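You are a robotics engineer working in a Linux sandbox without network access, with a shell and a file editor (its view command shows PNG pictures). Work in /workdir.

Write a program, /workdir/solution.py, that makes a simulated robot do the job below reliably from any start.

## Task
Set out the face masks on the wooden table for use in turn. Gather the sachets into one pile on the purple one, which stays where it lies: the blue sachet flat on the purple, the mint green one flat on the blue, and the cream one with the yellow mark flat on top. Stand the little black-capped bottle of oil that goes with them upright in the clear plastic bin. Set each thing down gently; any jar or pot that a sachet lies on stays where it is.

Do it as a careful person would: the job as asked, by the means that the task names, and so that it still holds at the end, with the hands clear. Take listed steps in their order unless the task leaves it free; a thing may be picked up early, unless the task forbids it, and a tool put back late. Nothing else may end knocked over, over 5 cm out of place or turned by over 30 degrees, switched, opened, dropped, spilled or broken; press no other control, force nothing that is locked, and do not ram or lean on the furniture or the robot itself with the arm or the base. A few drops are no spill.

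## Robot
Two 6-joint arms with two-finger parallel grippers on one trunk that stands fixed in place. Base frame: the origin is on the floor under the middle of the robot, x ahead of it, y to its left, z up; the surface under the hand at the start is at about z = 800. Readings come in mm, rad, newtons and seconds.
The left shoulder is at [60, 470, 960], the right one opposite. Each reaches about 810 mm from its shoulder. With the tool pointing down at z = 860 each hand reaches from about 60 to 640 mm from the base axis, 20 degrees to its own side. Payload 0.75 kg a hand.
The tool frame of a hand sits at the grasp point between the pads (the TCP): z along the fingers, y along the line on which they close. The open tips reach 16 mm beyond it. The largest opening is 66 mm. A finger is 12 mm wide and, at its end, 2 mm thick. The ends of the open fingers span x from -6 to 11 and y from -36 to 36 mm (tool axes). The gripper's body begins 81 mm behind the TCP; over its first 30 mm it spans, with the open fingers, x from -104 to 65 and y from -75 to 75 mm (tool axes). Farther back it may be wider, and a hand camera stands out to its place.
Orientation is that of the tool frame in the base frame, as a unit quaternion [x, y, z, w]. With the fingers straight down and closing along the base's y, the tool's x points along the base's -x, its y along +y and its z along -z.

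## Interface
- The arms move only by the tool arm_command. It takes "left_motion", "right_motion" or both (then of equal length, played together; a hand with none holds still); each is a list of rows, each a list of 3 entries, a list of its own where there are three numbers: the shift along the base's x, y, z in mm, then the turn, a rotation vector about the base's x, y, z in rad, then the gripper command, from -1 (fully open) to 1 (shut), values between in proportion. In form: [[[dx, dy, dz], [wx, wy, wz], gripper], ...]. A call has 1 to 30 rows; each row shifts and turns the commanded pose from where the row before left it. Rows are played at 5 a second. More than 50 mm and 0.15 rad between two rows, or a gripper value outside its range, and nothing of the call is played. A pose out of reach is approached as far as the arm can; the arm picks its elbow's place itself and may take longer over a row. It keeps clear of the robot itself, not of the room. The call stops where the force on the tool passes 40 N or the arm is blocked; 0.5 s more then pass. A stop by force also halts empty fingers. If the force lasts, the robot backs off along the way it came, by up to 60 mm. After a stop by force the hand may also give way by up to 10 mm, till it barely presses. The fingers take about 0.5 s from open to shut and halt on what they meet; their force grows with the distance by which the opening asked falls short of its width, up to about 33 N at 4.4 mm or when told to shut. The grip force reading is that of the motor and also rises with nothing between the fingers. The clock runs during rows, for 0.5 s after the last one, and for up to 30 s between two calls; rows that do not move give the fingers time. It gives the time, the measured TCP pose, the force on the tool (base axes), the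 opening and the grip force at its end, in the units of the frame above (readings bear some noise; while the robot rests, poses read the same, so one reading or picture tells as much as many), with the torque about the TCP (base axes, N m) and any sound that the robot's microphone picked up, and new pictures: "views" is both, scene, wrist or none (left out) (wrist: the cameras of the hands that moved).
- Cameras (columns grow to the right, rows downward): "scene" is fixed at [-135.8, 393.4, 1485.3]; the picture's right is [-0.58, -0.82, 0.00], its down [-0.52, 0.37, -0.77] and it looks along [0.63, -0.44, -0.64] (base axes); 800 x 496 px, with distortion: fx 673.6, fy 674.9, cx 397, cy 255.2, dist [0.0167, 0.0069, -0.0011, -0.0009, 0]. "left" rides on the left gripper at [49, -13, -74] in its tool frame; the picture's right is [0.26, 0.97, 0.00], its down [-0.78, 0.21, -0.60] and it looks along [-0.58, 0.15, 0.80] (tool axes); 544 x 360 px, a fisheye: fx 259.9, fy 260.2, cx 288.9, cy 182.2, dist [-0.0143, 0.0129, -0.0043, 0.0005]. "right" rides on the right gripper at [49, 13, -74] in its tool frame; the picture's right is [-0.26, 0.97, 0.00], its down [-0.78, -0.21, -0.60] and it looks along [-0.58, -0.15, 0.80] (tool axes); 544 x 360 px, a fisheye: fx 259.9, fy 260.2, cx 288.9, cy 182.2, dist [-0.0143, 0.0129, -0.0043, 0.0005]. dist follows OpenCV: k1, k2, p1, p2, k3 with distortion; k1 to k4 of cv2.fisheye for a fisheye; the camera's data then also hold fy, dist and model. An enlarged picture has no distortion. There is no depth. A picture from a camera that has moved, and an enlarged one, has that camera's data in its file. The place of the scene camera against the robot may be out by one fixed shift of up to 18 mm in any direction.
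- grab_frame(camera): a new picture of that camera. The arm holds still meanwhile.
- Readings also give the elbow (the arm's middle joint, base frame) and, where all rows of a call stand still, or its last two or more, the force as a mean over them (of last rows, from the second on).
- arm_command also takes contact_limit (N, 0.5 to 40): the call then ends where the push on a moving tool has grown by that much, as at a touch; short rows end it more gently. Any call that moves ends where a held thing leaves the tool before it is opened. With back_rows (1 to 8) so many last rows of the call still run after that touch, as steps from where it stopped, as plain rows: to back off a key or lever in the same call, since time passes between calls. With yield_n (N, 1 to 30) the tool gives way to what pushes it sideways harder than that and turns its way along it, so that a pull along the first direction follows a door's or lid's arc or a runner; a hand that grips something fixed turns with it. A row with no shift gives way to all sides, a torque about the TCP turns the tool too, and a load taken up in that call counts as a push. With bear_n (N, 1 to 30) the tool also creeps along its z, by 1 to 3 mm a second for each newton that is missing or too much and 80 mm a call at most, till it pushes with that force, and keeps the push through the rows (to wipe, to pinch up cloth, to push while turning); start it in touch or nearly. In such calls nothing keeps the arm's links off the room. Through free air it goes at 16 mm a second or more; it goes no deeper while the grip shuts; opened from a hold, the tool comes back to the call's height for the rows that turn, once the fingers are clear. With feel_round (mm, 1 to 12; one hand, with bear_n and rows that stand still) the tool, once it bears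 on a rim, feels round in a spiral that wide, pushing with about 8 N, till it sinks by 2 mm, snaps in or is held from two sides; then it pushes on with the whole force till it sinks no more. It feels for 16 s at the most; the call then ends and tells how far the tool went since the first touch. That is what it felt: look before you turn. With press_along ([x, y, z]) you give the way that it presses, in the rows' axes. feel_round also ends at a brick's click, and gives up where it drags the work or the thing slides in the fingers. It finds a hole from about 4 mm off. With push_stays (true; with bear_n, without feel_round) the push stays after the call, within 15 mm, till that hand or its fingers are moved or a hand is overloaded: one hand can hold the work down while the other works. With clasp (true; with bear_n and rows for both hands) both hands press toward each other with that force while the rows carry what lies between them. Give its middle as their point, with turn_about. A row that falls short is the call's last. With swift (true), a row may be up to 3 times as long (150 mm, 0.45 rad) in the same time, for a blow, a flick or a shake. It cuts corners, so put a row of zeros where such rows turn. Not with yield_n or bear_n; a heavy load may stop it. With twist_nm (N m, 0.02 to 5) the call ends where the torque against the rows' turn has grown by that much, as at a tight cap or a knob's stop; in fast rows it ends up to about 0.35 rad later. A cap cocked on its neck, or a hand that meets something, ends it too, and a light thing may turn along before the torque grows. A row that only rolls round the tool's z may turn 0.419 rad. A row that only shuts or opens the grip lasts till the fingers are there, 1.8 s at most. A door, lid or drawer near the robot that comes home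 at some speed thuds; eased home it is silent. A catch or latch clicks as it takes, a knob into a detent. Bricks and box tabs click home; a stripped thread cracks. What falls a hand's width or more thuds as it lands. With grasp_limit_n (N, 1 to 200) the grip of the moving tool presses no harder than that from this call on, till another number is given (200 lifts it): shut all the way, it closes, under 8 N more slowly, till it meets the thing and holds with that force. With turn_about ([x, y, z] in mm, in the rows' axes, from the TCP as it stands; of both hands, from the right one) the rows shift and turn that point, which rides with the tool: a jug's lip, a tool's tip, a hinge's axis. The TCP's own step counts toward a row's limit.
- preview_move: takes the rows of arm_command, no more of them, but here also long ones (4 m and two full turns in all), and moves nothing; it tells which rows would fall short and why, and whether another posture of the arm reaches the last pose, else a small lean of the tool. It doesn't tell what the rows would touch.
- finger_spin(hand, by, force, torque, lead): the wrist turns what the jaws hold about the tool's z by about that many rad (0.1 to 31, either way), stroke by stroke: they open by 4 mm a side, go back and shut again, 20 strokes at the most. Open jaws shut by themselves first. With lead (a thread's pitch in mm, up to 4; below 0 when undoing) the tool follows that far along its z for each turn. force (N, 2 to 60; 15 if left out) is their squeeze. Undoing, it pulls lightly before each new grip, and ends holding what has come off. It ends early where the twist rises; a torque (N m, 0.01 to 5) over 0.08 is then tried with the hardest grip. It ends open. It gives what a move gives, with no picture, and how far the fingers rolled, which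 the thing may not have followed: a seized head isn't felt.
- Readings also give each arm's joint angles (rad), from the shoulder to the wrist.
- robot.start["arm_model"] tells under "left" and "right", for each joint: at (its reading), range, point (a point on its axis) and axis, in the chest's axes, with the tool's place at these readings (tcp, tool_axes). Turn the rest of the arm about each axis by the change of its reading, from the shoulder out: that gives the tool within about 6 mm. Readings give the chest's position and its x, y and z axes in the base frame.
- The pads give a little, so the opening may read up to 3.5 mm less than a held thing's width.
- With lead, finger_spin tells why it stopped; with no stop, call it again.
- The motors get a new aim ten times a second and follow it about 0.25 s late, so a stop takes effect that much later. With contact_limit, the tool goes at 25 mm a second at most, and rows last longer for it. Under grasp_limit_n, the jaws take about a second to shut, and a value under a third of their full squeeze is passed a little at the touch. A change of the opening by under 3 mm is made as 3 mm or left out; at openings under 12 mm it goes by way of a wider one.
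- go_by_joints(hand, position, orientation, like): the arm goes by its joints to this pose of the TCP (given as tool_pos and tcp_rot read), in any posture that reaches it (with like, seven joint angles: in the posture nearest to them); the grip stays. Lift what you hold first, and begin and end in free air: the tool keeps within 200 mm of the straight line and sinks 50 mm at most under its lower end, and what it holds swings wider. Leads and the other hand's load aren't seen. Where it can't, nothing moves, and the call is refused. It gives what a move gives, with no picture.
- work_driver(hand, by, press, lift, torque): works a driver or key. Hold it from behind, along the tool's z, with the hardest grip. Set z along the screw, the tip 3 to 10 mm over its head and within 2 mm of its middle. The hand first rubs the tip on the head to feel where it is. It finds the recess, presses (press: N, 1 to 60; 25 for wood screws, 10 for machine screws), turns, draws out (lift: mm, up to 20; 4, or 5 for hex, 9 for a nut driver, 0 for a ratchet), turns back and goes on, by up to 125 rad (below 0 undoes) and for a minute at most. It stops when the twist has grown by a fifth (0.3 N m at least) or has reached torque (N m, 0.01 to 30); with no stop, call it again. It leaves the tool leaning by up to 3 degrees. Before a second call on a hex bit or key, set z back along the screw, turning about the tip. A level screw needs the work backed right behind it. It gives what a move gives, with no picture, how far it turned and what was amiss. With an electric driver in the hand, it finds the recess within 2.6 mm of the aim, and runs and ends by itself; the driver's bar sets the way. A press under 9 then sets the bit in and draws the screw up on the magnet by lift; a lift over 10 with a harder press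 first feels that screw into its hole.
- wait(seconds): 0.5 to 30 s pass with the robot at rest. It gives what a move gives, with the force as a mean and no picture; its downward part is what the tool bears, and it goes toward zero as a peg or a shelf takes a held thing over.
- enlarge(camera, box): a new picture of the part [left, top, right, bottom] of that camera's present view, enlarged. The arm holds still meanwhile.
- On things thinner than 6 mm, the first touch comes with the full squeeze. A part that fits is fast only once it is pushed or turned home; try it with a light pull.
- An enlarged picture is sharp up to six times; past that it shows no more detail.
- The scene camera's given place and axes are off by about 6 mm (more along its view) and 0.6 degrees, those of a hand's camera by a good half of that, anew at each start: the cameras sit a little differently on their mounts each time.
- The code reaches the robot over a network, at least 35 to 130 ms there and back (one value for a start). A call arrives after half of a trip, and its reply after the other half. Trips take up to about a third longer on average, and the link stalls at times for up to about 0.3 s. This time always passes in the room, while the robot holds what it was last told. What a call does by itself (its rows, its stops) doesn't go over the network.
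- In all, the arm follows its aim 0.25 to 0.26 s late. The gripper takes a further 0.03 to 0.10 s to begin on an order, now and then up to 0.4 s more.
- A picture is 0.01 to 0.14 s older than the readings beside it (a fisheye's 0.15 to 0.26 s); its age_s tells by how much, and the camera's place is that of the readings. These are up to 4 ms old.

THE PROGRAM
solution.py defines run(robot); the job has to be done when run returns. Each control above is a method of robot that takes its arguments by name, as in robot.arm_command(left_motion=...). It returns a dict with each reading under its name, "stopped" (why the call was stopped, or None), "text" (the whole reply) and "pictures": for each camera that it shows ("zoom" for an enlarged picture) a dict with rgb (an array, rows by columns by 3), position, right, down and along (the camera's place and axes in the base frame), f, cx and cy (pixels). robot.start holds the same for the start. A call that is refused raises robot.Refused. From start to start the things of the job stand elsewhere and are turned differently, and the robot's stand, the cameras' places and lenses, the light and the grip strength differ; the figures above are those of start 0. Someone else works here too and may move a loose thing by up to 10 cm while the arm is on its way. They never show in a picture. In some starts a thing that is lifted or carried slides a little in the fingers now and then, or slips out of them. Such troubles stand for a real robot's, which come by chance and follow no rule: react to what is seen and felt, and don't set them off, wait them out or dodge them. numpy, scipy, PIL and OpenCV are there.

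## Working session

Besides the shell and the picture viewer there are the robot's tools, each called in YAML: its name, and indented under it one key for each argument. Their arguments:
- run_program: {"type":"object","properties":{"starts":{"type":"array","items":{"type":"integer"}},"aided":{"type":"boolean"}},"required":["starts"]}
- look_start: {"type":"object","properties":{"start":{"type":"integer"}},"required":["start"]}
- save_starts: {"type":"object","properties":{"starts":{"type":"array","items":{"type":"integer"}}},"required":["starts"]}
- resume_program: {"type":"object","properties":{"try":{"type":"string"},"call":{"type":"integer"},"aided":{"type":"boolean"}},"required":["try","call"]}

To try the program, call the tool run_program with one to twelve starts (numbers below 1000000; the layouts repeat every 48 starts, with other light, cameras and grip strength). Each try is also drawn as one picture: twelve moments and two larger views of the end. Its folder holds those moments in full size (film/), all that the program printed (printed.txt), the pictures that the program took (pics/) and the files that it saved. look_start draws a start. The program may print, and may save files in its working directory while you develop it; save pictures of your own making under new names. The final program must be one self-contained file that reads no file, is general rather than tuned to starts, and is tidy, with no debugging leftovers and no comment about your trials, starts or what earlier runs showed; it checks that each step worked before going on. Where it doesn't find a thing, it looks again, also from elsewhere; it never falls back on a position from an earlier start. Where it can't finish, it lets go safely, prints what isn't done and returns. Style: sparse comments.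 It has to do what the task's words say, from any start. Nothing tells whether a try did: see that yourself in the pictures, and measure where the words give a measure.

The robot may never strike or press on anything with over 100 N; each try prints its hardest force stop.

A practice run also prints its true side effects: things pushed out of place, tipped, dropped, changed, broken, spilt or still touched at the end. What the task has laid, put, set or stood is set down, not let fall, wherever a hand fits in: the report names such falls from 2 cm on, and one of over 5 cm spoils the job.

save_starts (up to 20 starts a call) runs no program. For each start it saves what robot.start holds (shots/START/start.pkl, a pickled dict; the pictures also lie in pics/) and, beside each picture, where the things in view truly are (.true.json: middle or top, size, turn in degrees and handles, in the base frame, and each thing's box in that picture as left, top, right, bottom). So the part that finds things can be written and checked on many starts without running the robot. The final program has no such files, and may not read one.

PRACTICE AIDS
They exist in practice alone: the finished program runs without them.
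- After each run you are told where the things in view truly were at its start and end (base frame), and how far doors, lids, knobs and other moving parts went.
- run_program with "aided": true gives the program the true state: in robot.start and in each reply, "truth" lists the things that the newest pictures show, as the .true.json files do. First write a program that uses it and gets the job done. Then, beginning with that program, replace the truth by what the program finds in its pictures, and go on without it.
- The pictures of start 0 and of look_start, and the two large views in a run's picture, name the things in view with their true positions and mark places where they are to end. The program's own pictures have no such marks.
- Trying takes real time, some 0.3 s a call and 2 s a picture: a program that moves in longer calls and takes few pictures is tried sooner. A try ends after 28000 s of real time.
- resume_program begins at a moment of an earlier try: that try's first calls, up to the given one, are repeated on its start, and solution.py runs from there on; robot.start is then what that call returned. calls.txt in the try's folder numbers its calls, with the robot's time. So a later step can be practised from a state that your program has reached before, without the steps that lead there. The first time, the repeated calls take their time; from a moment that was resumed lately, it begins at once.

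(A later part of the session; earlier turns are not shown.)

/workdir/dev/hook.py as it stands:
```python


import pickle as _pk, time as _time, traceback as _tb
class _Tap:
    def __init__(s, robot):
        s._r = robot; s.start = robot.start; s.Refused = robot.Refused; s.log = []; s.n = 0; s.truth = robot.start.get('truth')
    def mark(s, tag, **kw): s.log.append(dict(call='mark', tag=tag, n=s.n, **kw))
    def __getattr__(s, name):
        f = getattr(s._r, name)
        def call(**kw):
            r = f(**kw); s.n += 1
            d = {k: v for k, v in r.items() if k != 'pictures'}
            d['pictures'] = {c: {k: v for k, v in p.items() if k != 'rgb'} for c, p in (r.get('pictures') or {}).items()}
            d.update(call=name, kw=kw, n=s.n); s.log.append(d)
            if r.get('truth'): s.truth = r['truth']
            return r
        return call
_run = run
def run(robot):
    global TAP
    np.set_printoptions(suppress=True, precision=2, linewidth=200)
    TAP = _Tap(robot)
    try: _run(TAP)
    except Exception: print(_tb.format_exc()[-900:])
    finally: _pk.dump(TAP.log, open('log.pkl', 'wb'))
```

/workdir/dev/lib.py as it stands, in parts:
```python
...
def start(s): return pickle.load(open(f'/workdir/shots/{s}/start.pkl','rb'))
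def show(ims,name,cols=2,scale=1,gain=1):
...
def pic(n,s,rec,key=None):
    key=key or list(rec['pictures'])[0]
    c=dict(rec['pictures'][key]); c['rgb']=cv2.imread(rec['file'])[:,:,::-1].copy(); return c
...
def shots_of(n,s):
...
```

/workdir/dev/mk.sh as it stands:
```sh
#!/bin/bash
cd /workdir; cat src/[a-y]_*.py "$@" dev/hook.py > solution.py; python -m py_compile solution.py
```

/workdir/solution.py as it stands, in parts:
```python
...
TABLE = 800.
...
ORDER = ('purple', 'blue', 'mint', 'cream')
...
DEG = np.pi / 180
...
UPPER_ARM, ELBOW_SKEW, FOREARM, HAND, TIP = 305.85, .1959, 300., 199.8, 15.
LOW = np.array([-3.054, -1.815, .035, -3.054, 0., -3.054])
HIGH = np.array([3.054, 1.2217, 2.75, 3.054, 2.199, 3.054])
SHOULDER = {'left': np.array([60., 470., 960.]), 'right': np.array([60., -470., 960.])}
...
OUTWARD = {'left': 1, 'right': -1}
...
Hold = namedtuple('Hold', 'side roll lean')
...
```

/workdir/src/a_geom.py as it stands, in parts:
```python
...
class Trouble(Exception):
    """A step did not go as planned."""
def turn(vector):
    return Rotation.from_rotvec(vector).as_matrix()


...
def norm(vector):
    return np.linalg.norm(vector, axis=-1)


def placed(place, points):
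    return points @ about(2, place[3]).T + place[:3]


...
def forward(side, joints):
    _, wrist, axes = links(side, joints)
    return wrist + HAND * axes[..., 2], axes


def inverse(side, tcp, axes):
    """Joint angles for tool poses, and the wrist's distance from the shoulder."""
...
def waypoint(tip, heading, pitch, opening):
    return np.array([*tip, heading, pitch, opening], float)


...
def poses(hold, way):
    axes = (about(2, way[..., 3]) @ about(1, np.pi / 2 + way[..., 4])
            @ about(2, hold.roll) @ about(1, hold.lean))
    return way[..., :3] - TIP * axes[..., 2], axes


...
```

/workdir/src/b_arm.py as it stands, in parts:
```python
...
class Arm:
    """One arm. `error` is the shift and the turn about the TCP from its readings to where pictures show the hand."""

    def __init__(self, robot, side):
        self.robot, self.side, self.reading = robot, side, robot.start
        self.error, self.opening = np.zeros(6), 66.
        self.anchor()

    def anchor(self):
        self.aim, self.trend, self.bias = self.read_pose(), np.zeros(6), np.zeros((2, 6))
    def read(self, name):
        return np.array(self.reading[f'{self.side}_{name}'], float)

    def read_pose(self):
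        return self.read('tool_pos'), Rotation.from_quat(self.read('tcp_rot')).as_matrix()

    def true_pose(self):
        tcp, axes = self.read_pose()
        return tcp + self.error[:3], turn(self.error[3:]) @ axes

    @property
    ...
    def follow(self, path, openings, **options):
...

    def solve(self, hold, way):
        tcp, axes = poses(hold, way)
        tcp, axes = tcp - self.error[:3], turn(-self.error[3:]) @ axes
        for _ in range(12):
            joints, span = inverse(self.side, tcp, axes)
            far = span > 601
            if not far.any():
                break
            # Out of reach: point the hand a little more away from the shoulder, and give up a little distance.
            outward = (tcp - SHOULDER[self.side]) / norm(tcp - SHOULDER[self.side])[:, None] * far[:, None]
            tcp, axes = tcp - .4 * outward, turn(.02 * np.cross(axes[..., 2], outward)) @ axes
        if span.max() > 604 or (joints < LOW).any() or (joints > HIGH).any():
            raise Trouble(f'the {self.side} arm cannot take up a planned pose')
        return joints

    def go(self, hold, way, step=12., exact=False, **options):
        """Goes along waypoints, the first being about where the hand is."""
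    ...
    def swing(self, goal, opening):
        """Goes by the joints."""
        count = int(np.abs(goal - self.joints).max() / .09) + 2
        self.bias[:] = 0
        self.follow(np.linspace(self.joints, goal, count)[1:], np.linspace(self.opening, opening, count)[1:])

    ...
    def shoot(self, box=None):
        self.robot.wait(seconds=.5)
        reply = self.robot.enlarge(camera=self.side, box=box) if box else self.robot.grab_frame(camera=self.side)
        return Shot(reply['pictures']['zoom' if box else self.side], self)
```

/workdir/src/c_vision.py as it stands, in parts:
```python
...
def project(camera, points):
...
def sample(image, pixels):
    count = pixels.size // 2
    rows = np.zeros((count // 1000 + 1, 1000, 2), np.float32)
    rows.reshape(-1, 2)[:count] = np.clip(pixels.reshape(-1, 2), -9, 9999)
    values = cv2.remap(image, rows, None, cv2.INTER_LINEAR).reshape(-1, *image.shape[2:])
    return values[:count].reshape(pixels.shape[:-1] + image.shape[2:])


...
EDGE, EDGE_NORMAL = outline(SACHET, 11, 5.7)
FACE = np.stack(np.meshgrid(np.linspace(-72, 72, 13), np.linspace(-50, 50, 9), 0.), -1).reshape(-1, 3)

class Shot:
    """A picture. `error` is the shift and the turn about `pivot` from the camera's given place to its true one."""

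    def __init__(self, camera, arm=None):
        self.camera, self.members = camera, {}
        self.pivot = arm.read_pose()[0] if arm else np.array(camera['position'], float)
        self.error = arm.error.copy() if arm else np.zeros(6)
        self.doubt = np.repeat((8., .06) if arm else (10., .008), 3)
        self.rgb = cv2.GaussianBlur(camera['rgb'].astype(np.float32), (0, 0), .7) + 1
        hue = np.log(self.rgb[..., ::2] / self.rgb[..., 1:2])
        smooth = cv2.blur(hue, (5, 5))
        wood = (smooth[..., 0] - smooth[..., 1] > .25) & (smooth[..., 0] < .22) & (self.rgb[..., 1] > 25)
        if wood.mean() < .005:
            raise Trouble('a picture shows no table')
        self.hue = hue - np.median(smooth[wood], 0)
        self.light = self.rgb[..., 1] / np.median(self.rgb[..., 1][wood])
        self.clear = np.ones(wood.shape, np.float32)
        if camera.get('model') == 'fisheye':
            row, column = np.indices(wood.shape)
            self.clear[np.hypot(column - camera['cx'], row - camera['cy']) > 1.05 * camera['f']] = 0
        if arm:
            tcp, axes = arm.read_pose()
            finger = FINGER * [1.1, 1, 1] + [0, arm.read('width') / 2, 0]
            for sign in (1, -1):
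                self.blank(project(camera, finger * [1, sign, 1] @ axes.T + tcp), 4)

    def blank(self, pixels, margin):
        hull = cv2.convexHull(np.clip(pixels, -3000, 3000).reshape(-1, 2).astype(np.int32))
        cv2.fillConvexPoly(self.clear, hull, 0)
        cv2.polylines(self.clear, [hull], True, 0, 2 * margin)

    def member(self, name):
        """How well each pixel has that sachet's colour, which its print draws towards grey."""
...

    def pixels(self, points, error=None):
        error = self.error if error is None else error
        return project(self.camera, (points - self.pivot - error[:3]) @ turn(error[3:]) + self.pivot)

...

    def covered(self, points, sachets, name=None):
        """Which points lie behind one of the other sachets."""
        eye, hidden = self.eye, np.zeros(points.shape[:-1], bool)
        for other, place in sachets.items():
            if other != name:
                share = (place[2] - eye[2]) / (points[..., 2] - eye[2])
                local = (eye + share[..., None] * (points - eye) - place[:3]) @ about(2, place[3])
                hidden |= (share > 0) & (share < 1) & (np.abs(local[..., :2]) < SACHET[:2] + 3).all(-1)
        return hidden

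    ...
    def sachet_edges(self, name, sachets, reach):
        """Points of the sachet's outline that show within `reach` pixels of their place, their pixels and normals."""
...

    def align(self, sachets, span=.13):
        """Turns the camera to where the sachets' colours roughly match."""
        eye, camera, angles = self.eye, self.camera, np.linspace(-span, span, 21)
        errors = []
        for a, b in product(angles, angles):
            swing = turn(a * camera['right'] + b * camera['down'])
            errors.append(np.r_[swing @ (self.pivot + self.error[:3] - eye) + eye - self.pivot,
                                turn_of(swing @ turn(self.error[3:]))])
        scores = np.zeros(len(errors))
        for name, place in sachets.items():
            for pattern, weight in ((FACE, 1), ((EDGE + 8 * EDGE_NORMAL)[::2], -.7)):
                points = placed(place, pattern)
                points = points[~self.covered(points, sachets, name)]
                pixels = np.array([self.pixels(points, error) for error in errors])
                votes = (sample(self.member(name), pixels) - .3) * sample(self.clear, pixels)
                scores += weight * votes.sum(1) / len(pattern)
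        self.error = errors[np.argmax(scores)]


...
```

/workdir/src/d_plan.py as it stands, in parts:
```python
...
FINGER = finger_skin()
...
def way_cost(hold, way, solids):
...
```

View /workdir/view/a.png

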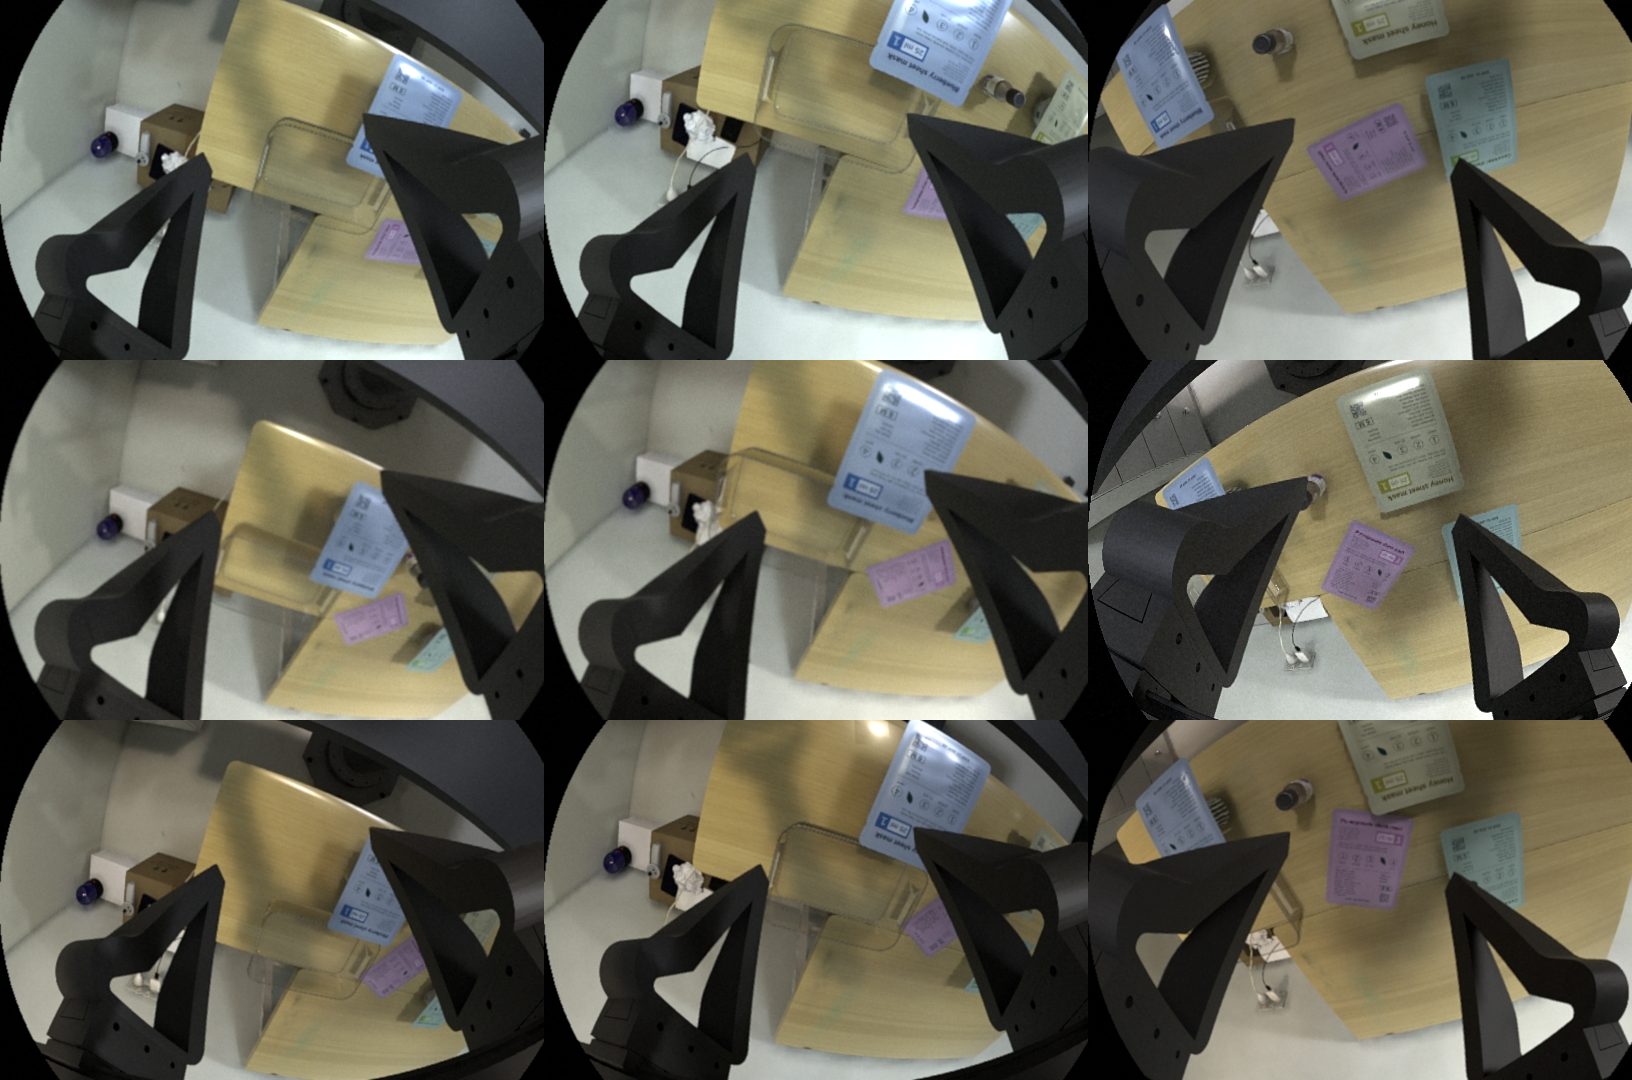

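```bash
cd /workdir; python - <<'E'
s=open('src/b_arm.py').read()
s=s.replace('''    """One arm. `error` is the shift and the turn about the TCP from its readings to where pictures show the hand."""''','''    """One arm. Its joints truly stand `offsets` beyond their readings, and the hand a further `slack` away."""''')
s=s.replace("self.error, self.opening = np.zeros(6), 66.","self.offsets, self.slack, self.opening = np.zeros(6), np.zeros(3), 66.")
s=s.replace('''        tcp, axes = self.read_pose()
        return tcp + self.error[:3], turn(self.error[3:]) @ axes
''','''        tcp, axes = forward(self.side, self.joints + self.offsets)
        return tcp + self.slack, axes
''')
a=s.index('    def solve('); b=s.index('    def go(')
s=s[:a]+'''    def solve(self, hold, way):
        tcp, axes = poses(hold, way)
        joints, span = inverse(self.side, tcp - self.slack, axes)
        joints = joints - self.offsets
        joints[..., 2] = np.maximum(joints[..., 2], ELBOW_SKEW + .12)
        if span.max() > 606 or (joints < LOW).any() or (joints > HIGH).any():
            raise Trouble(f'the {self.side} arm cannot take up a planned pose')
        return joints

'''+s[b:]
s=s.replace('''        self.bias[:] = 0
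        self.follow(np.linspace''','''        self.bias[:], self.slack[:] = 0, 0
        self.follow(np.linspace''')
s=s.replace('''        self.robot.wait(seconds=.5)
        reply =''','''        self.reading = self.robot.wait(seconds=.5)
        reply =''')
open('src/b_arm.py','w').write(s)

s=open('src/c_vision.py').read()
a=s.index('class Shot:'); b=s.index("        self.rgb = cv2.Gauss")
s=s[:a]+'''class Shot:
    """A picture from a hand, and where its camera truly was."""

    def __init__(self, camera, arm):
        self.camera, self.side, self.joints, self.members = camera, arm.side, arm.joints, {}
        self.read_tcp, self.read_axes = arm.read_pose()
        self.model_tcp, self.model_axes = forward(self.side, self.joints)
        self.tcp, self.tilt, self.slack = self.read_tcp, np.eye(3), np.zeros(6)
'''+s[b:]
s=s.replace('''        if arm:
            tcp, axes = arm.read_pose()
            finger = FINGER * [1.1, 1, 1] + [0, arm.read('width') / 2, 0]
            for sign in (1, -1):
                self.blank(project(camera, finger * [1, sign, 1] @ axes.T + tcp), 4)
''','''        finger = FINGER * [1.1, 1, 1] + [0, arm.read('width') / 2, 0]
        for sign in (1, -1):
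            self.blank(project(camera, finger * [1, sign, 1] @ self.read_axes.T + self.read_tcp), int(camera['f'] / 45))

    def calibrate(self, calibration):
        """Takes joint offsets, and the shift and turn of the camera on its mount."""
        tcp, axes = forward(self.side, self.joints + calibration[:6])
        self.tcp = self.read_tcp + tcp - self.model_tcp + axes @ calibration[6:9] + self.slack[:3]
        self.tilt = turn(self.slack[3:]) @ axes @ turn(calibration[9:]) @ self.model_axes.T
''')
a=s.index('    def pixels('); b=s.index('    def covered(')
s=s[:a]+'''    def pixels(self, points):
        return project(self.camera, (points - self.tcp) @ self.tilt + self.read_tcp)

    @property
    def eye(self):
        return self.tilt @ (self.camera['position'] - self.read_tcp) + self.tcp

'''+s[b:]
a=s.index('    def align(')
s=s[:a]+'''    def align(self, sachets, span):
        """The slack that turns the camera, by up to `span`, to where the sachets' colours match best."""
        eye, angles = self.eye, np.linspace(-span, span, 2 * int(span / .012) + 1)
        swings = np.array([a * self.camera['right'] + b * self.camera['down'] for a, b in product(angles, angles)])
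        turns, scores = turn(swings), -.03 * norm(swings) / span
        for name, place in sachets.items():
            for pattern, weight in ((FACE, 1), ((EDGE + 8 * EDGE_NORMAL)[::2], -.7)):
                points = placed(place, pattern)
                pixels = self.pixels((points[~self.covered(points, sachets, name)] - eye) @ turns + eye)
                votes = (sample(self.member(name), pixels) - .3) * sample(self.clear, pixels)
                scores += weight * votes.sum(1) / len(pattern)
        best = np.argmax(scores)
        return np.r_[turns[best] @ (self.tcp - eye) + eye - self.tcp, swings[best]]
'''
open('src/c_vision.py','w').write(s)
E
cat > src/c_world.py <<'E'


# ---------------------------------------------------------------- the estimate of the scene

SLOTS = {'left': slice(0, 12), 'right': slice(12, 24),
         **{name: slice(24 + 4 * i, 28 + 4 * i) for i, name in enumerate(ORDER + ('bottle', 'bin'))}}
ARM_DOUBT = [.02, .008, .01, .04, .03, .025] + [2.5] * 3 + [.005] * 3
SLACK_DOUBT = np.array([1.3] * 3 + [.004] * 3)


class World:
    """One Gaussian estimate of the arms' calibration and the things' places, bettered by each picture."""

    def __init__(self):
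        self.mean, self.known = np.zeros(48), set()
        self.spread = np.diag(np.r_[ARM_DOUBT, ARM_DOUBT, np.ones(24)] ** 2)

    def __getitem__(self, name):
        return self.mean[SLOTS[name]].copy()

    def put(self, name, place, doubt):
        slot = SLOTS[name]
        self.spread[slot], self.spread[:, slot] = 0, 0
        self.mean[slot], self.spread[slot, slot] = place, np.diag(np.square(doubt))
        self.known.add(name)

    def doubt(self, name):
        return np.sqrt(self.spread.diagonal()[SLOTS[name]])

    @property
    def sachets(self):
        return {name: self[name] for name in ORDER if name in self.known}

    def aim(self, shot):
        shot.slack = np.zeros(6)
        shot.calibrate(self[shot.side])
        span = np.clip(3 * self.doubt(shot.side)[3:6].max(), .025, .14)
        shot.slack = shot.align(self.sachets, span)
        shot.calibrate(self[shot.side])

    def edges(self, shot, name, reach):
        return shot.sachet_edges(name, self.sachets, reach)

    def update(self, shot, names, reaches=(16, 10, 5, 3)):
        """Fits the estimate to the outlines of the named things; tells for each which outline points fit."""
        expected = np.r_[self.mean, np.zeros(6)]
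        used = np.concatenate([np.r_[SLOTS[name]] for name in (shot.side, *names)] + [np.arange(48, 54)])
        firmness = np.diag(np.r_[np.zeros(48), SLACK_DOUBT ** -2])
        firmness[:48, :48] = np.linalg.inv(self.spread)

        def misses(trial):
            self.mean, shot.slack = trial[:48], trial[48:]
            shot.calibrate(self[shot.side])
            return [((shot.pixels(placed(self[name], points)) - pixels) * normals).sum(1)
                    for name, (points, pixels, normals) in edges.items()]

        values = np.r_[self.mean, shot.slack]
        for reach in reaches:
            edges = {name: self.edges(shot, name, reach) for name in names}
            for _ in range(3):
                miss = np.concatenate(misses(values))
                slope = np.zeros((54, len(miss)))
                slope[used] = [(np.concatenate(misses(values + step)) - miss) / 1e-5 for step in np.eye(54)[used] * 1e-5]
                weighted = slope / (1 + (5 * miss / reach) ** 2)
                curvature = firmness + weighted @ slope.T
                values = values - np.linalg.solve(curvature, weighted @ miss + firmness @ (values - expected))
            left_over = misses(values)
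        self.spread = np.linalg.inv(curvature)[:48, :48]
        return {name: edges[name][0][np.abs(miss) < 1.2] for name, miss in zip(names, left_over)}
E
cat >> src/d_plan.py <<'E'


def viewpoints(side, target, distance=330.):
    """Joint angles from which a hand's camera sees the target beside its fingers, the handiest first."""
    hold, found = Hold(side, 0, 0), []
    bearing = np.arctan2(*(target - SHOULDER[side])[1::-1])
    for pitch, aside, farther in product((88, 76, 64, 52), (0, 35, -35), (0, 50, 100)):
        point = waypoint(np.zeros(3), bearing + aside * DEG, pitch * DEG, 66)
        axes = poses(hold, point)[1]
        sight = axes @ [-.22, 0, .975]
        point[:3] = target - sight * (distance + farther) - axes @ [49, -13 * OUTWARD[side], -74 - TIP]
        if point[2] > TABLE + 150:
            cost = way_cost(hold, point[None], ()) + (88 - pitch) / 6 + abs(aside) / 12 + farther / 20
            found.append((cost, inverse(side, *poses(hold, point))[0]))
    return [joints for cost, joints in sorted(found, key=lambda item: item[0]) if np.isfinite(cost)]
E
cat > dev/aid.py <<'E'


def name_truth(T):
    o={}; S=sorted({(tuple(t['centre']),t['yaw']) for t in T if t['name']=='face mask sachet' and 'centre' in t and 'yaw' in t})
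    for c,y in S:
        n='blue' if c[2]>880 else 'purple' if c[2]<820 else 'mint' if 'cream' in o else 'cream'
        o[n]=np.array([c[0],c[1],c[2]+.5,np.radians(y+90)])
    for t in T:
        if 'centre' not in t: continue
        if t['name']=='oil dropper bottle': o['bottle']=np.array([*t['centre'],0.])
        if t['name']=='clear organiser bin': o['bin']=np.array([*t['centre'],np.radians(t['yaw']+90)])
    return o
def post(h,x,y,z,head,pitch): return inverse(h,*poses(Hold(h,0,0),waypoint([x,y*OUTWARD[h],z],head*DEG*OUTWARD[h],pitch*DEG,66)))[0]
PARK={h:post(h,290,540,1090,15,80) for h in SHOULDER}
def box_round(arm,P):
    sh=arm.shoot(); uv=sh.pixels(P); lo,hi=uv.min(0)-25,uv.max(0)+25
    return [int(v) for v in np.clip(np.r_[lo,hi],0,[544,360,544,360])]
E
cat > dev/x2.py <<'E'
def run(robot):
    W=name_truth(robot.start['truth'])
    arms={h:Arm(robot,h) for h in SHOULDER}
    def see(A,t,tag,k=0,d=330,zoom=None):
        V=viewpoints(A.side,np.array(t,float),d)
        if not V: print('no view',tag); return
        A.swing(V[min(k,len(V)-1)],66)
        if zoom is None: A.shoot(); TAP.mark('shot',name=tag,side=A.side)
        else:
            b=box_round(A,zoom); TAP.mark('shot',name=tag,side=A.side); A.shoot(b); TAP.mark('shot',name=tag+'z',side=A.side)
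    arms['right'].swing(PARK['right'],66)
    A=arms['left']
    see(A,[380,200,830],'s',d=380); see(A,[560,170,830],'s',d=380); see(A,[420,-20,830],'s',d=380)
    see(A,W['bottle'][:3]+[0,0,30],'bottle',d=200,zoom=W['bottle'][:3]+np.array([[0,0,-40],[0,0,43]]))
    A.swing(PARK['left'],66)
    A=arms['right']
    see(A,[380,-130,830],'s',d=380); see(A,[540,-110,830],'s',d=380)
    C=placed(W['bin'],np.array([[103,73,37],[-103,73,37],[103,-73,37],[-103,-73,37.]]))
    see(A,W['bin'][:3]+[0,0,37],'bin',d=300,zoom=C); see(A,W['bin'][:3]+[0,0,37],'bin',k=5,d=260)
E
dev/mk.sh dev/aid.py dev/x2.py
```

```text
(no output)
```

run_program:
  starts: [7,10,15,28,36,42,17,44]
  aided: true

```text
start 7: the program ran to its end; ended at 36 s after 30 calls; force stops 0; side effects: none; picture: runs/013_start7/film.png
truly, at the start (base frame, mm): oil dropper bottle middle [284.0, -60.0, 840.0], turned -90.0 degrees; clear organiser bin top [432.0, -244.0, 803.0], turned -65.0 degrees; face mask sachet middle [254.0, -200.0, 897.0], turned -90.0 degrees; face mask sachet middle [414.0, -50.0, 802.0], turned 0.0 degrees; face mask sachet middle [464.0, 150.0, 855.0], turned -90.0 degrees; face mask sachet middle [264.0, 80.0, 855.0], turned -90.0 degrees; lid middle [264.0, 80.0, 848.0], turned -90.0 degrees; clay mask jar middle [264.0, 80.0, 825.0], turned -90.0 degrees; lid middle [464.0, 150.0, 848.0], turned -90.0 degrees; lid middle [284.0, -60.0, 874.0], turned -90.0 degrees; face cream jar middle [464.0, 150.0, 825.0], turned -90.0 degrees; clear organiser bin middle [432.0, -244.0, 837.0], turned -65.0 degrees; cotton bud pot middle [254.0, -200.0, 847.0], turned -90.0 degrees
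truly, at the end (base frame, mm): oil dropper bottle middle [284.0, -60.0, 840.0], turned -90.0 degrees; clear organiser bin top [432.0, -244.0, 803.0], turned -65.0 degrees; face mask sachet middle [254.0, -200.0, 897.0], turned -90.0 degrees; face mask sachet middle [414.0, -50.0, 802.0], turned 0.0 degrees; face mask sachet middle [464.0, 150.0, 855.0], turned -90.0 degrees; face mask sachet middle [264.0, 80.0, 855.0], turned -90.0 degrees; clear organiser bin middle [432.0, -244.0, 837.0], turned -65.0 degrees; cotton bud pot middle [254.0, -200.0, 847.0], turned -90.0 degrees; lid middle [284.0, -60.0, 874.0], turned -90.0 degrees; lid middle [264.0, 80.0, 848.0], turned -90.0 degrees; clay mask jar middle [264.0, 80.0, 825.0], turned -90.0 degrees

start 10: the program ran to its end; ended at 33 s after 30 calls; force stops 0; side effects: none; picture: runs/013_start10/film.png
truly, at the start (base frame, mm): oil dropper bottle middle [450.0, 149.0, 840.0], turned -90.0 degrees; clear organiser bin top [581.0, -108.0, 803.0], turned -8.0 degrees; face mask sachet middle [420.0, 9.0, 897.0], turned -90.0 degrees; face mask sachet middle [610.0, 174.0, 802.0], turned -140.0 degrees; face mask sachet middle [630.0, 359.0, 855.0], turned -90.0 degrees; face mask sachet middle [430.0, 289.0, 855.0], turned -90.0 degrees; clay mask jar middle [430.0, 289.0, 825.0], turned -90.0 degrees; cotton bud pot middle [420.0, 9.0, 847.0], turned -90.0 degrees; lid middle [450.0, 149.0, 874.0], turned -90.0 degrees; clear organiser bin middle [581.0, -108.0, 837.0], turned -8.0 degrees
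truly, at the end (base frame, mm): oil dropper bottle middle [450.0, 149.0, 840.0], turned -90.0 degrees; clear organiser bin top [581.0, -108.0, 803.0], turned -8.0 degrees; face mask sachet middle [420.0, 9.0, 897.0], turned -90.0 degrees; face mask sachet middle [610.0, 174.0, 802.0], turned -140.0 degrees; face mask sachet middle [630.0, 359.0, 855.0], turned -90.0 degrees; face mask sachet middle [430.0, 289.0, 855.0], turned -90.0 degrees; clear organiser bin middle [581.0, -108.0, 837.0], turned -8.0 degrees; cotton bud pot middle [420.0, 9.0, 847.0], turned -90.0 degrees; lid middle [450.0, 149.0, 874.0], turned -90.0 degrees; clay mask jar middle [430.0, 289.0, 825.0], turned -90.0 degrees
truly, parts that move: dial turns from 0 (shut) to 355 (open) degrees: 0 at the start, 0 to 0 on the way, 0 at the end

start 15: the program ran to its end; ended at 36 s after 30 calls; force stops 0; side effects: none; picture: runs/013_start15/film.png
truly, at the start (base frame, mm): oil dropper bottle middle [350.0, 25.0, 840.0], turned -90.0 degrees; clear organiser bin top [397.0, -276.0, 803.0], turned 82.0 degrees; face mask sachet middle [320.0, -115.0, 897.0], turned -90.0 degrees; face mask sachet middle [524.0, 36.0, 802.0], turned -69.0 degrees; face mask sachet middle [530.0, 235.0, 855.0], turned -90.0 degrees; face mask sachet middle [330.0, 165.0, 855.0], turned -90.0 degrees; cotton bud pot middle [320.0, -115.0, 847.0], turned -90.0 degrees; lid middle [350.0, 25.0, 874.0], turned -90.0 degrees; clear organiser bin middle [397.0, -276.0, 837.0], turned 82.0 degrees; clay mask jar middle [330.0, 165.0, 825.0], turned -90.0 degrees; face cream jar middle [530.0, 235.0, 825.0], turned -90.0 degrees
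truly, at the end (base frame, mm): oil dropper bottle middle [350.0, 25.0, 840.0], turned -90.0 degrees; clear organiser bin top [397.0, -276.0, 803.0], turned 82.0 degrees; face mask sachet middle [320.0, -115.0, 897.0], turned -90.0 degrees; face mask sachet middle [524.0, 36.0, 802.0], turned -69.0 degrees; face mask sachet middle [530.0, 235.0, 855.0], turned -90.0 degrees; face mask sachet middle [330.0, 165.0, 855.0], turned -90.0 degrees; clear organiser bin middle [397.0, -276.0, 837.0], turned 82.0 degrees; cotton bud pot middle [320.0, -115.0, 847.0], turned -90.0 degrees; lid middle [350.0, 25.0, 874.0], turned -90.0 degrees

start 28: the program ran to its end; ended at 36 s after 30 calls; force stops 0; side effects: none; picture: runs/013_start28/film.png
truly, at the start (base frame, mm): oil dropper bottle middle [350.0, -106.0, 840.0], turned -90.0 degrees; clear organiser bin top [478.0, -309.0, 803.0], turned 166.0 degrees; face mask sachet middle [320.0, -246.0, 897.0], turned -90.0 degrees; face mask sachet middle [628.0, -98.0, 802.0], turned 74.0 degrees; face mask sachet middle [530.0, 104.0, 855.0], turned -90.0 degrees; face mask sachet middle [330.0, 34.0, 855.0], turned -90.0 degrees; lid middle [350.0, -106.0, 874.0], turned -90.0 degrees; clay mask jar middle [330.0, 34.0, 825.0], turned -90.0 degrees; cotton bud pot middle [320.0, -246.0, 847.0], turned -90.0 degrees; clear organiser bin middle [478.0, -309.0, 837.0], turned 166.0 degrees; face cream jar middle [530.0, 104.0, 825.0], turned -90.0 degrees
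truly, at the end (base frame, mm): oil dropper bottle middle [350.0, -106.0, 840.0], turned -90.0 degrees; clear organiser bin top [478.0, -309.0, 803.0], turned 166.0 degrees; face mask sachet middle [320.0, -246.0, 897.0], turned -90.0 degrees; face mask sachet middle [628.0, -98.0, 802.0], turned 74.0 degrees; face mask sachet middle [530.0, 104.0, 855.0], turned -90.0 degrees; face mask sachet middle [330.0, 34.0, 855.0], turned -90.0 degrees; clear organiser bin middle [478.0, -309.0, 837.0], turned 166.0 degrees; cotton bud pot middle [320.0, -246.0, 847.0], turned -90.0 degrees; lid middle [350.0, -106.0, 874.0], turned -90.0 degrees; clay mask jar middle [330.0, 34.0, 825.0], turned -90.0 degrees

start 36: the program ran to its end; ended at 35 s after 30 calls; force stops 0; side effects: none; picture: runs/013_start36/film.png
truly, at the start (base frame, mm): oil dropper bottle middle [350.0, 169.0, 840.0], turned -90.0 degrees; clear organiser bin top [465.0, -15.0, 803.0], turned 2.0 degrees; face mask sachet middle [320.0, 29.0, 897.0], turned -90.0 degrees; face mask sachet middle [575.0, 256.0, 802.0], turned 72.0 degrees; face mask sachet middle [530.0, 379.0, 855.0], turned -90.0 degrees; face mask sachet middle [330.0, 309.0, 855.0], turned -90.0 degrees; cotton bud pot middle [320.0, 29.0, 847.0], turned -90.0 degrees; lid middle [350.0, 169.0, 874.0], turned -90.0 degrees; clear organiser bin middle [465.0, -15.0, 837.0], turned 2.0 degrees; clay mask jar middle [330.0, 309.0, 825.0], turned -90.0 degrees
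truly, at the end (base frame, mm): oil dropper bottle middle [350.0, 169.0, 840.0], turned -90.0 degrees; clear organiser bin top [465.0, -15.0, 803.0], turned 2.0 degrees; face mask sachet middle [320.0, 29.0, 897.0], turned -90.0 degrees; face mask sachet middle [575.0, 256.0, 802.0], turned 72.0 degrees; face mask sachet middle [530.0, 379.0, 855.0], turned -90.0 degrees; face mask sachet middle [330.0, 309.0, 855.0], turned -90.0 degrees; clear organiser bin middle [465.0, -15.0, 837.0], turned 2.0 degrees; cotton bud pot middle [320.0, 29.0, 847.0], turned -90.0 degrees; lid middle [350.0, 169.0, 874.0], turned -90.0 degrees; face cream jar middle [530.0, 379.0, 825.0], turned -90.0 degrees

start 42: the program ran to its end; ended at 34 s after 30 calls; force stops 0; side effects: none; picture: runs/013_start42/film.png
truly, at the start (base frame, mm): oil dropper bottle middle [400.0, 155.0, 840.0], turned -90.0 degrees; clear organiser bin top [517.0, -124.0, 803.0], turned 86.0 degrees; face mask sachet middle [370.0, 15.0, 897.0], turned -90.0 degrees; face mask sachet middle [618.0, 98.0, 802.0], turned -87.0 degrees; face mask sachet middle [580.0, 365.0, 855.0], turned -90.0 degrees; face mask sachet middle [380.0, 295.0, 855.0], turned -90.0 degrees; cotton bud pot middle [370.0, 15.0, 847.0], turned -90.0 degrees; lid middle [400.0, 155.0, 874.0], turned -90.0 degrees; clay mask jar middle [380.0, 295.0, 825.0], turned -90.0 degrees; clear organiser bin middle [517.0, -124.0, 837.0], turned 86.0 degrees
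truly, at the end (base frame, mm): oil dropper bottle middle [400.0, 155.0, 840.0], turned -90.0 degrees; clear organiser bin top [517.0, -124.0, 803.0], turned 86.0 degrees; face mask sachet middle [370.0, 15.0, 897.0], turned -90.0 degrees; face mask sachet middle [618.0, 98.0, 802.0], turned -87.0 degrees; face mask sachet middle [580.0, 365.0, 855.0], turned -90.0 degrees; face mask sachet middle [380.0, 295.0, 855.0], turned -90.0 degrees; clear organiser bin middle [517.0, -124.0, 837.0], turned 86.0 degrees; cotton bud pot middle [370.0, 15.0, 847.0], turned -90.0 degrees; lid middle [380.0, 295.0, 848.0], turned -90.0 degrees; lid middle [400.0, 155.0, 874.0], turned -90.0 degrees; clay mask jar middle [380.0, 295.0, 825.0], turned -90.0 degrees; face cream jar middle [580.0, 365.0, 825.0], turned -90.0 degrees

start 17: the program ran to its end; ended at 36 s after 30 calls; force stops 0; side effects: none; picture: runs/013_start17/film.png
truly, at the start (base frame, mm): oil dropper bottle middle [350.0, -28.0, 840.0], turned -90.0 degrees; clear organiser bin top [480.0, -218.0, 803.0], turned 0.0 degrees; face mask sachet middle [320.0, -168.0, 897.0], turned -90.0 degrees; face mask sachet middle [536.0, 50.0, 802.0], turned 170.0 degrees; face mask sachet middle [530.0, 182.0, 855.0], turned -90.0 degrees; face mask sachet middle [330.0, 112.0, 855.0], turned -90.0 degrees; cotton bud pot middle [320.0, -168.0, 847.0], turned -90.0 degrees; lid middle [350.0, -28.0, 874.0], turned -90.0 degrees; clear organiser bin middle [480.0, -218.0, 837.0], turned 0.0 degrees; clay mask jar middle [330.0, 112.0, 825.0], turned -90.0 degrees; face cream jar middle [530.0, 182.0, 825.0], turned -90.0 degrees
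truly, at the end (base frame, mm): oil dropper bottle middle [350.0, -28.0, 840.0], turned -90.0 degrees; clear organiser bin top [480.0, -218.0, 803.0], turned 0.0 degrees; face mask sachet middle [320.0, -168.0, 897.0], turned -90.0 degrees; face mask sachet middle [536.0, 50.0, 802.0], turned 170.0 degrees; face mask sachet middle [530.0, 182.0, 855.0], turned -90.0 degrees; face mask sachet middle [330.0, 112.0, 855.0], turned -90.0 degrees; clear organiser bin middle [480.0, -218.0, 837.0], turned 0.0 degrees; cotton bud pot middle [320.0, -168.0, 847.0], turned -90.0 degrees; lid middle [350.0, -28.0, 874.0], turned -90.0 degrees

start 44: the program ran to its end; ended at 35 s after 30 calls; force stops 0; side effects: none; picture: runs/013_start44/film.png
truly, at the start (base frame, mm): oil dropper bottle middle [450.0, 64.0, 840.0], turned -90.0 degrees; clear organiser bin top [573.0, -103.0, 803.0], turned 161.0 degrees; face mask sachet middle [420.0, -76.0, 897.0], turned -90.0 degrees; face mask sachet middle [648.0, 115.0, 802.0], turned -176.0 degrees; face mask sachet middle [630.0, 274.0, 855.0], turned -90.0 degrees; face mask sachet middle [430.0, 204.0, 855.0], turned -90.0 degrees; cotton bud pot middle [420.0, -76.0, 847.0], turned -90.0 degrees; lid middle [450.0, 64.0, 874.0], turned -90.0 degrees; clay mask jar middle [430.0, 204.0, 825.0], turned -90.0 degrees; clear organiser bin middle [573.0, -103.0, 837.0], turned 161.0 degrees; face cream jar middle [630.0, 274.0, 825.0], turned -90.0 degrees
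truly, at the end (base frame, mm): oil dropper bottle middle [450.0, 64.0, 840.0], turned -90.0 degrees; clear organiser bin top [573.0, -103.0, 803.0], turned 161.0 degrees; face mask sachet middle [420.0, -76.0, 897.0], turned -90.0 degrees; face mask sachet middle [648.0, 115.0, 802.0], turned -176.0 degrees; face mask sachet middle [630.0, 274.0, 855.0], turned -90.0 degrees; face mask sachet middle [430.0, 204.0, 855.0], turned -90.0 degrees; cotton bud pot middle [420.0, -76.0, 847.0], turned -90.0 degrees; clear organiser bin middle [573.0, -103.0, 837.0], turned 161.0 degrees; lid middle [450.0, 64.0, 874.0], turned -90.0 degrees
truly, parts that move: dial turns from 0 (shut) to 355 (open) degrees: 0 at the start, 0 to 0 on the way, 0 at the end
```

```bash
cd /workdir; sed -i 's/def __init__(s,side,reading,error=None).*/def __init__(s,side,reading): s.side=side; s.reading=reading/' dev/lib.py; cat > /tmp/a.py <<'E'
exec(open('/workdir/dev/lib.py').read())
R=shots_of(13,42); print([m.get('name') for r,l,m in R])
ims=[cv2.resize(pic(13,42,r)['rgb'],(544,360)) if r['call']=='grab_frame' else None for r,l,m in R]
ims=[i for i in ims if i is not None]
show(ims,'a',3,gain=1.2,scale=.85)
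ims=[]
for s in (7,10,28,44):
    for r,l,m in shots_of(13,s):
        if m.get('name')=='bottlez': i=pic(13,s,r)['rgb']; k=360/max(i.shape[:2]); ims.append(cv2.resize(i,None,fx=k,fy=k,interpolation=cv2.INTER_AREA))
for s in (7,10,28,44):
    for r,l,m in shots_of(13,s):
        if m.get('name')=='binz': i=pic(13,s,r)['rgb']; k=360/max(i.shape[:2]); ims.append(cv2.resize(i,None,fx=k,fy=k,interpolation=cv2.INTER_AREA))
show(ims,'b',4,gain=1.2)
E
python /tmp/a.py
```

```text
['s', 's', 's', 'bottle', 'bottlez', 's', 's', 'bin', 'binz', 'bin']
```

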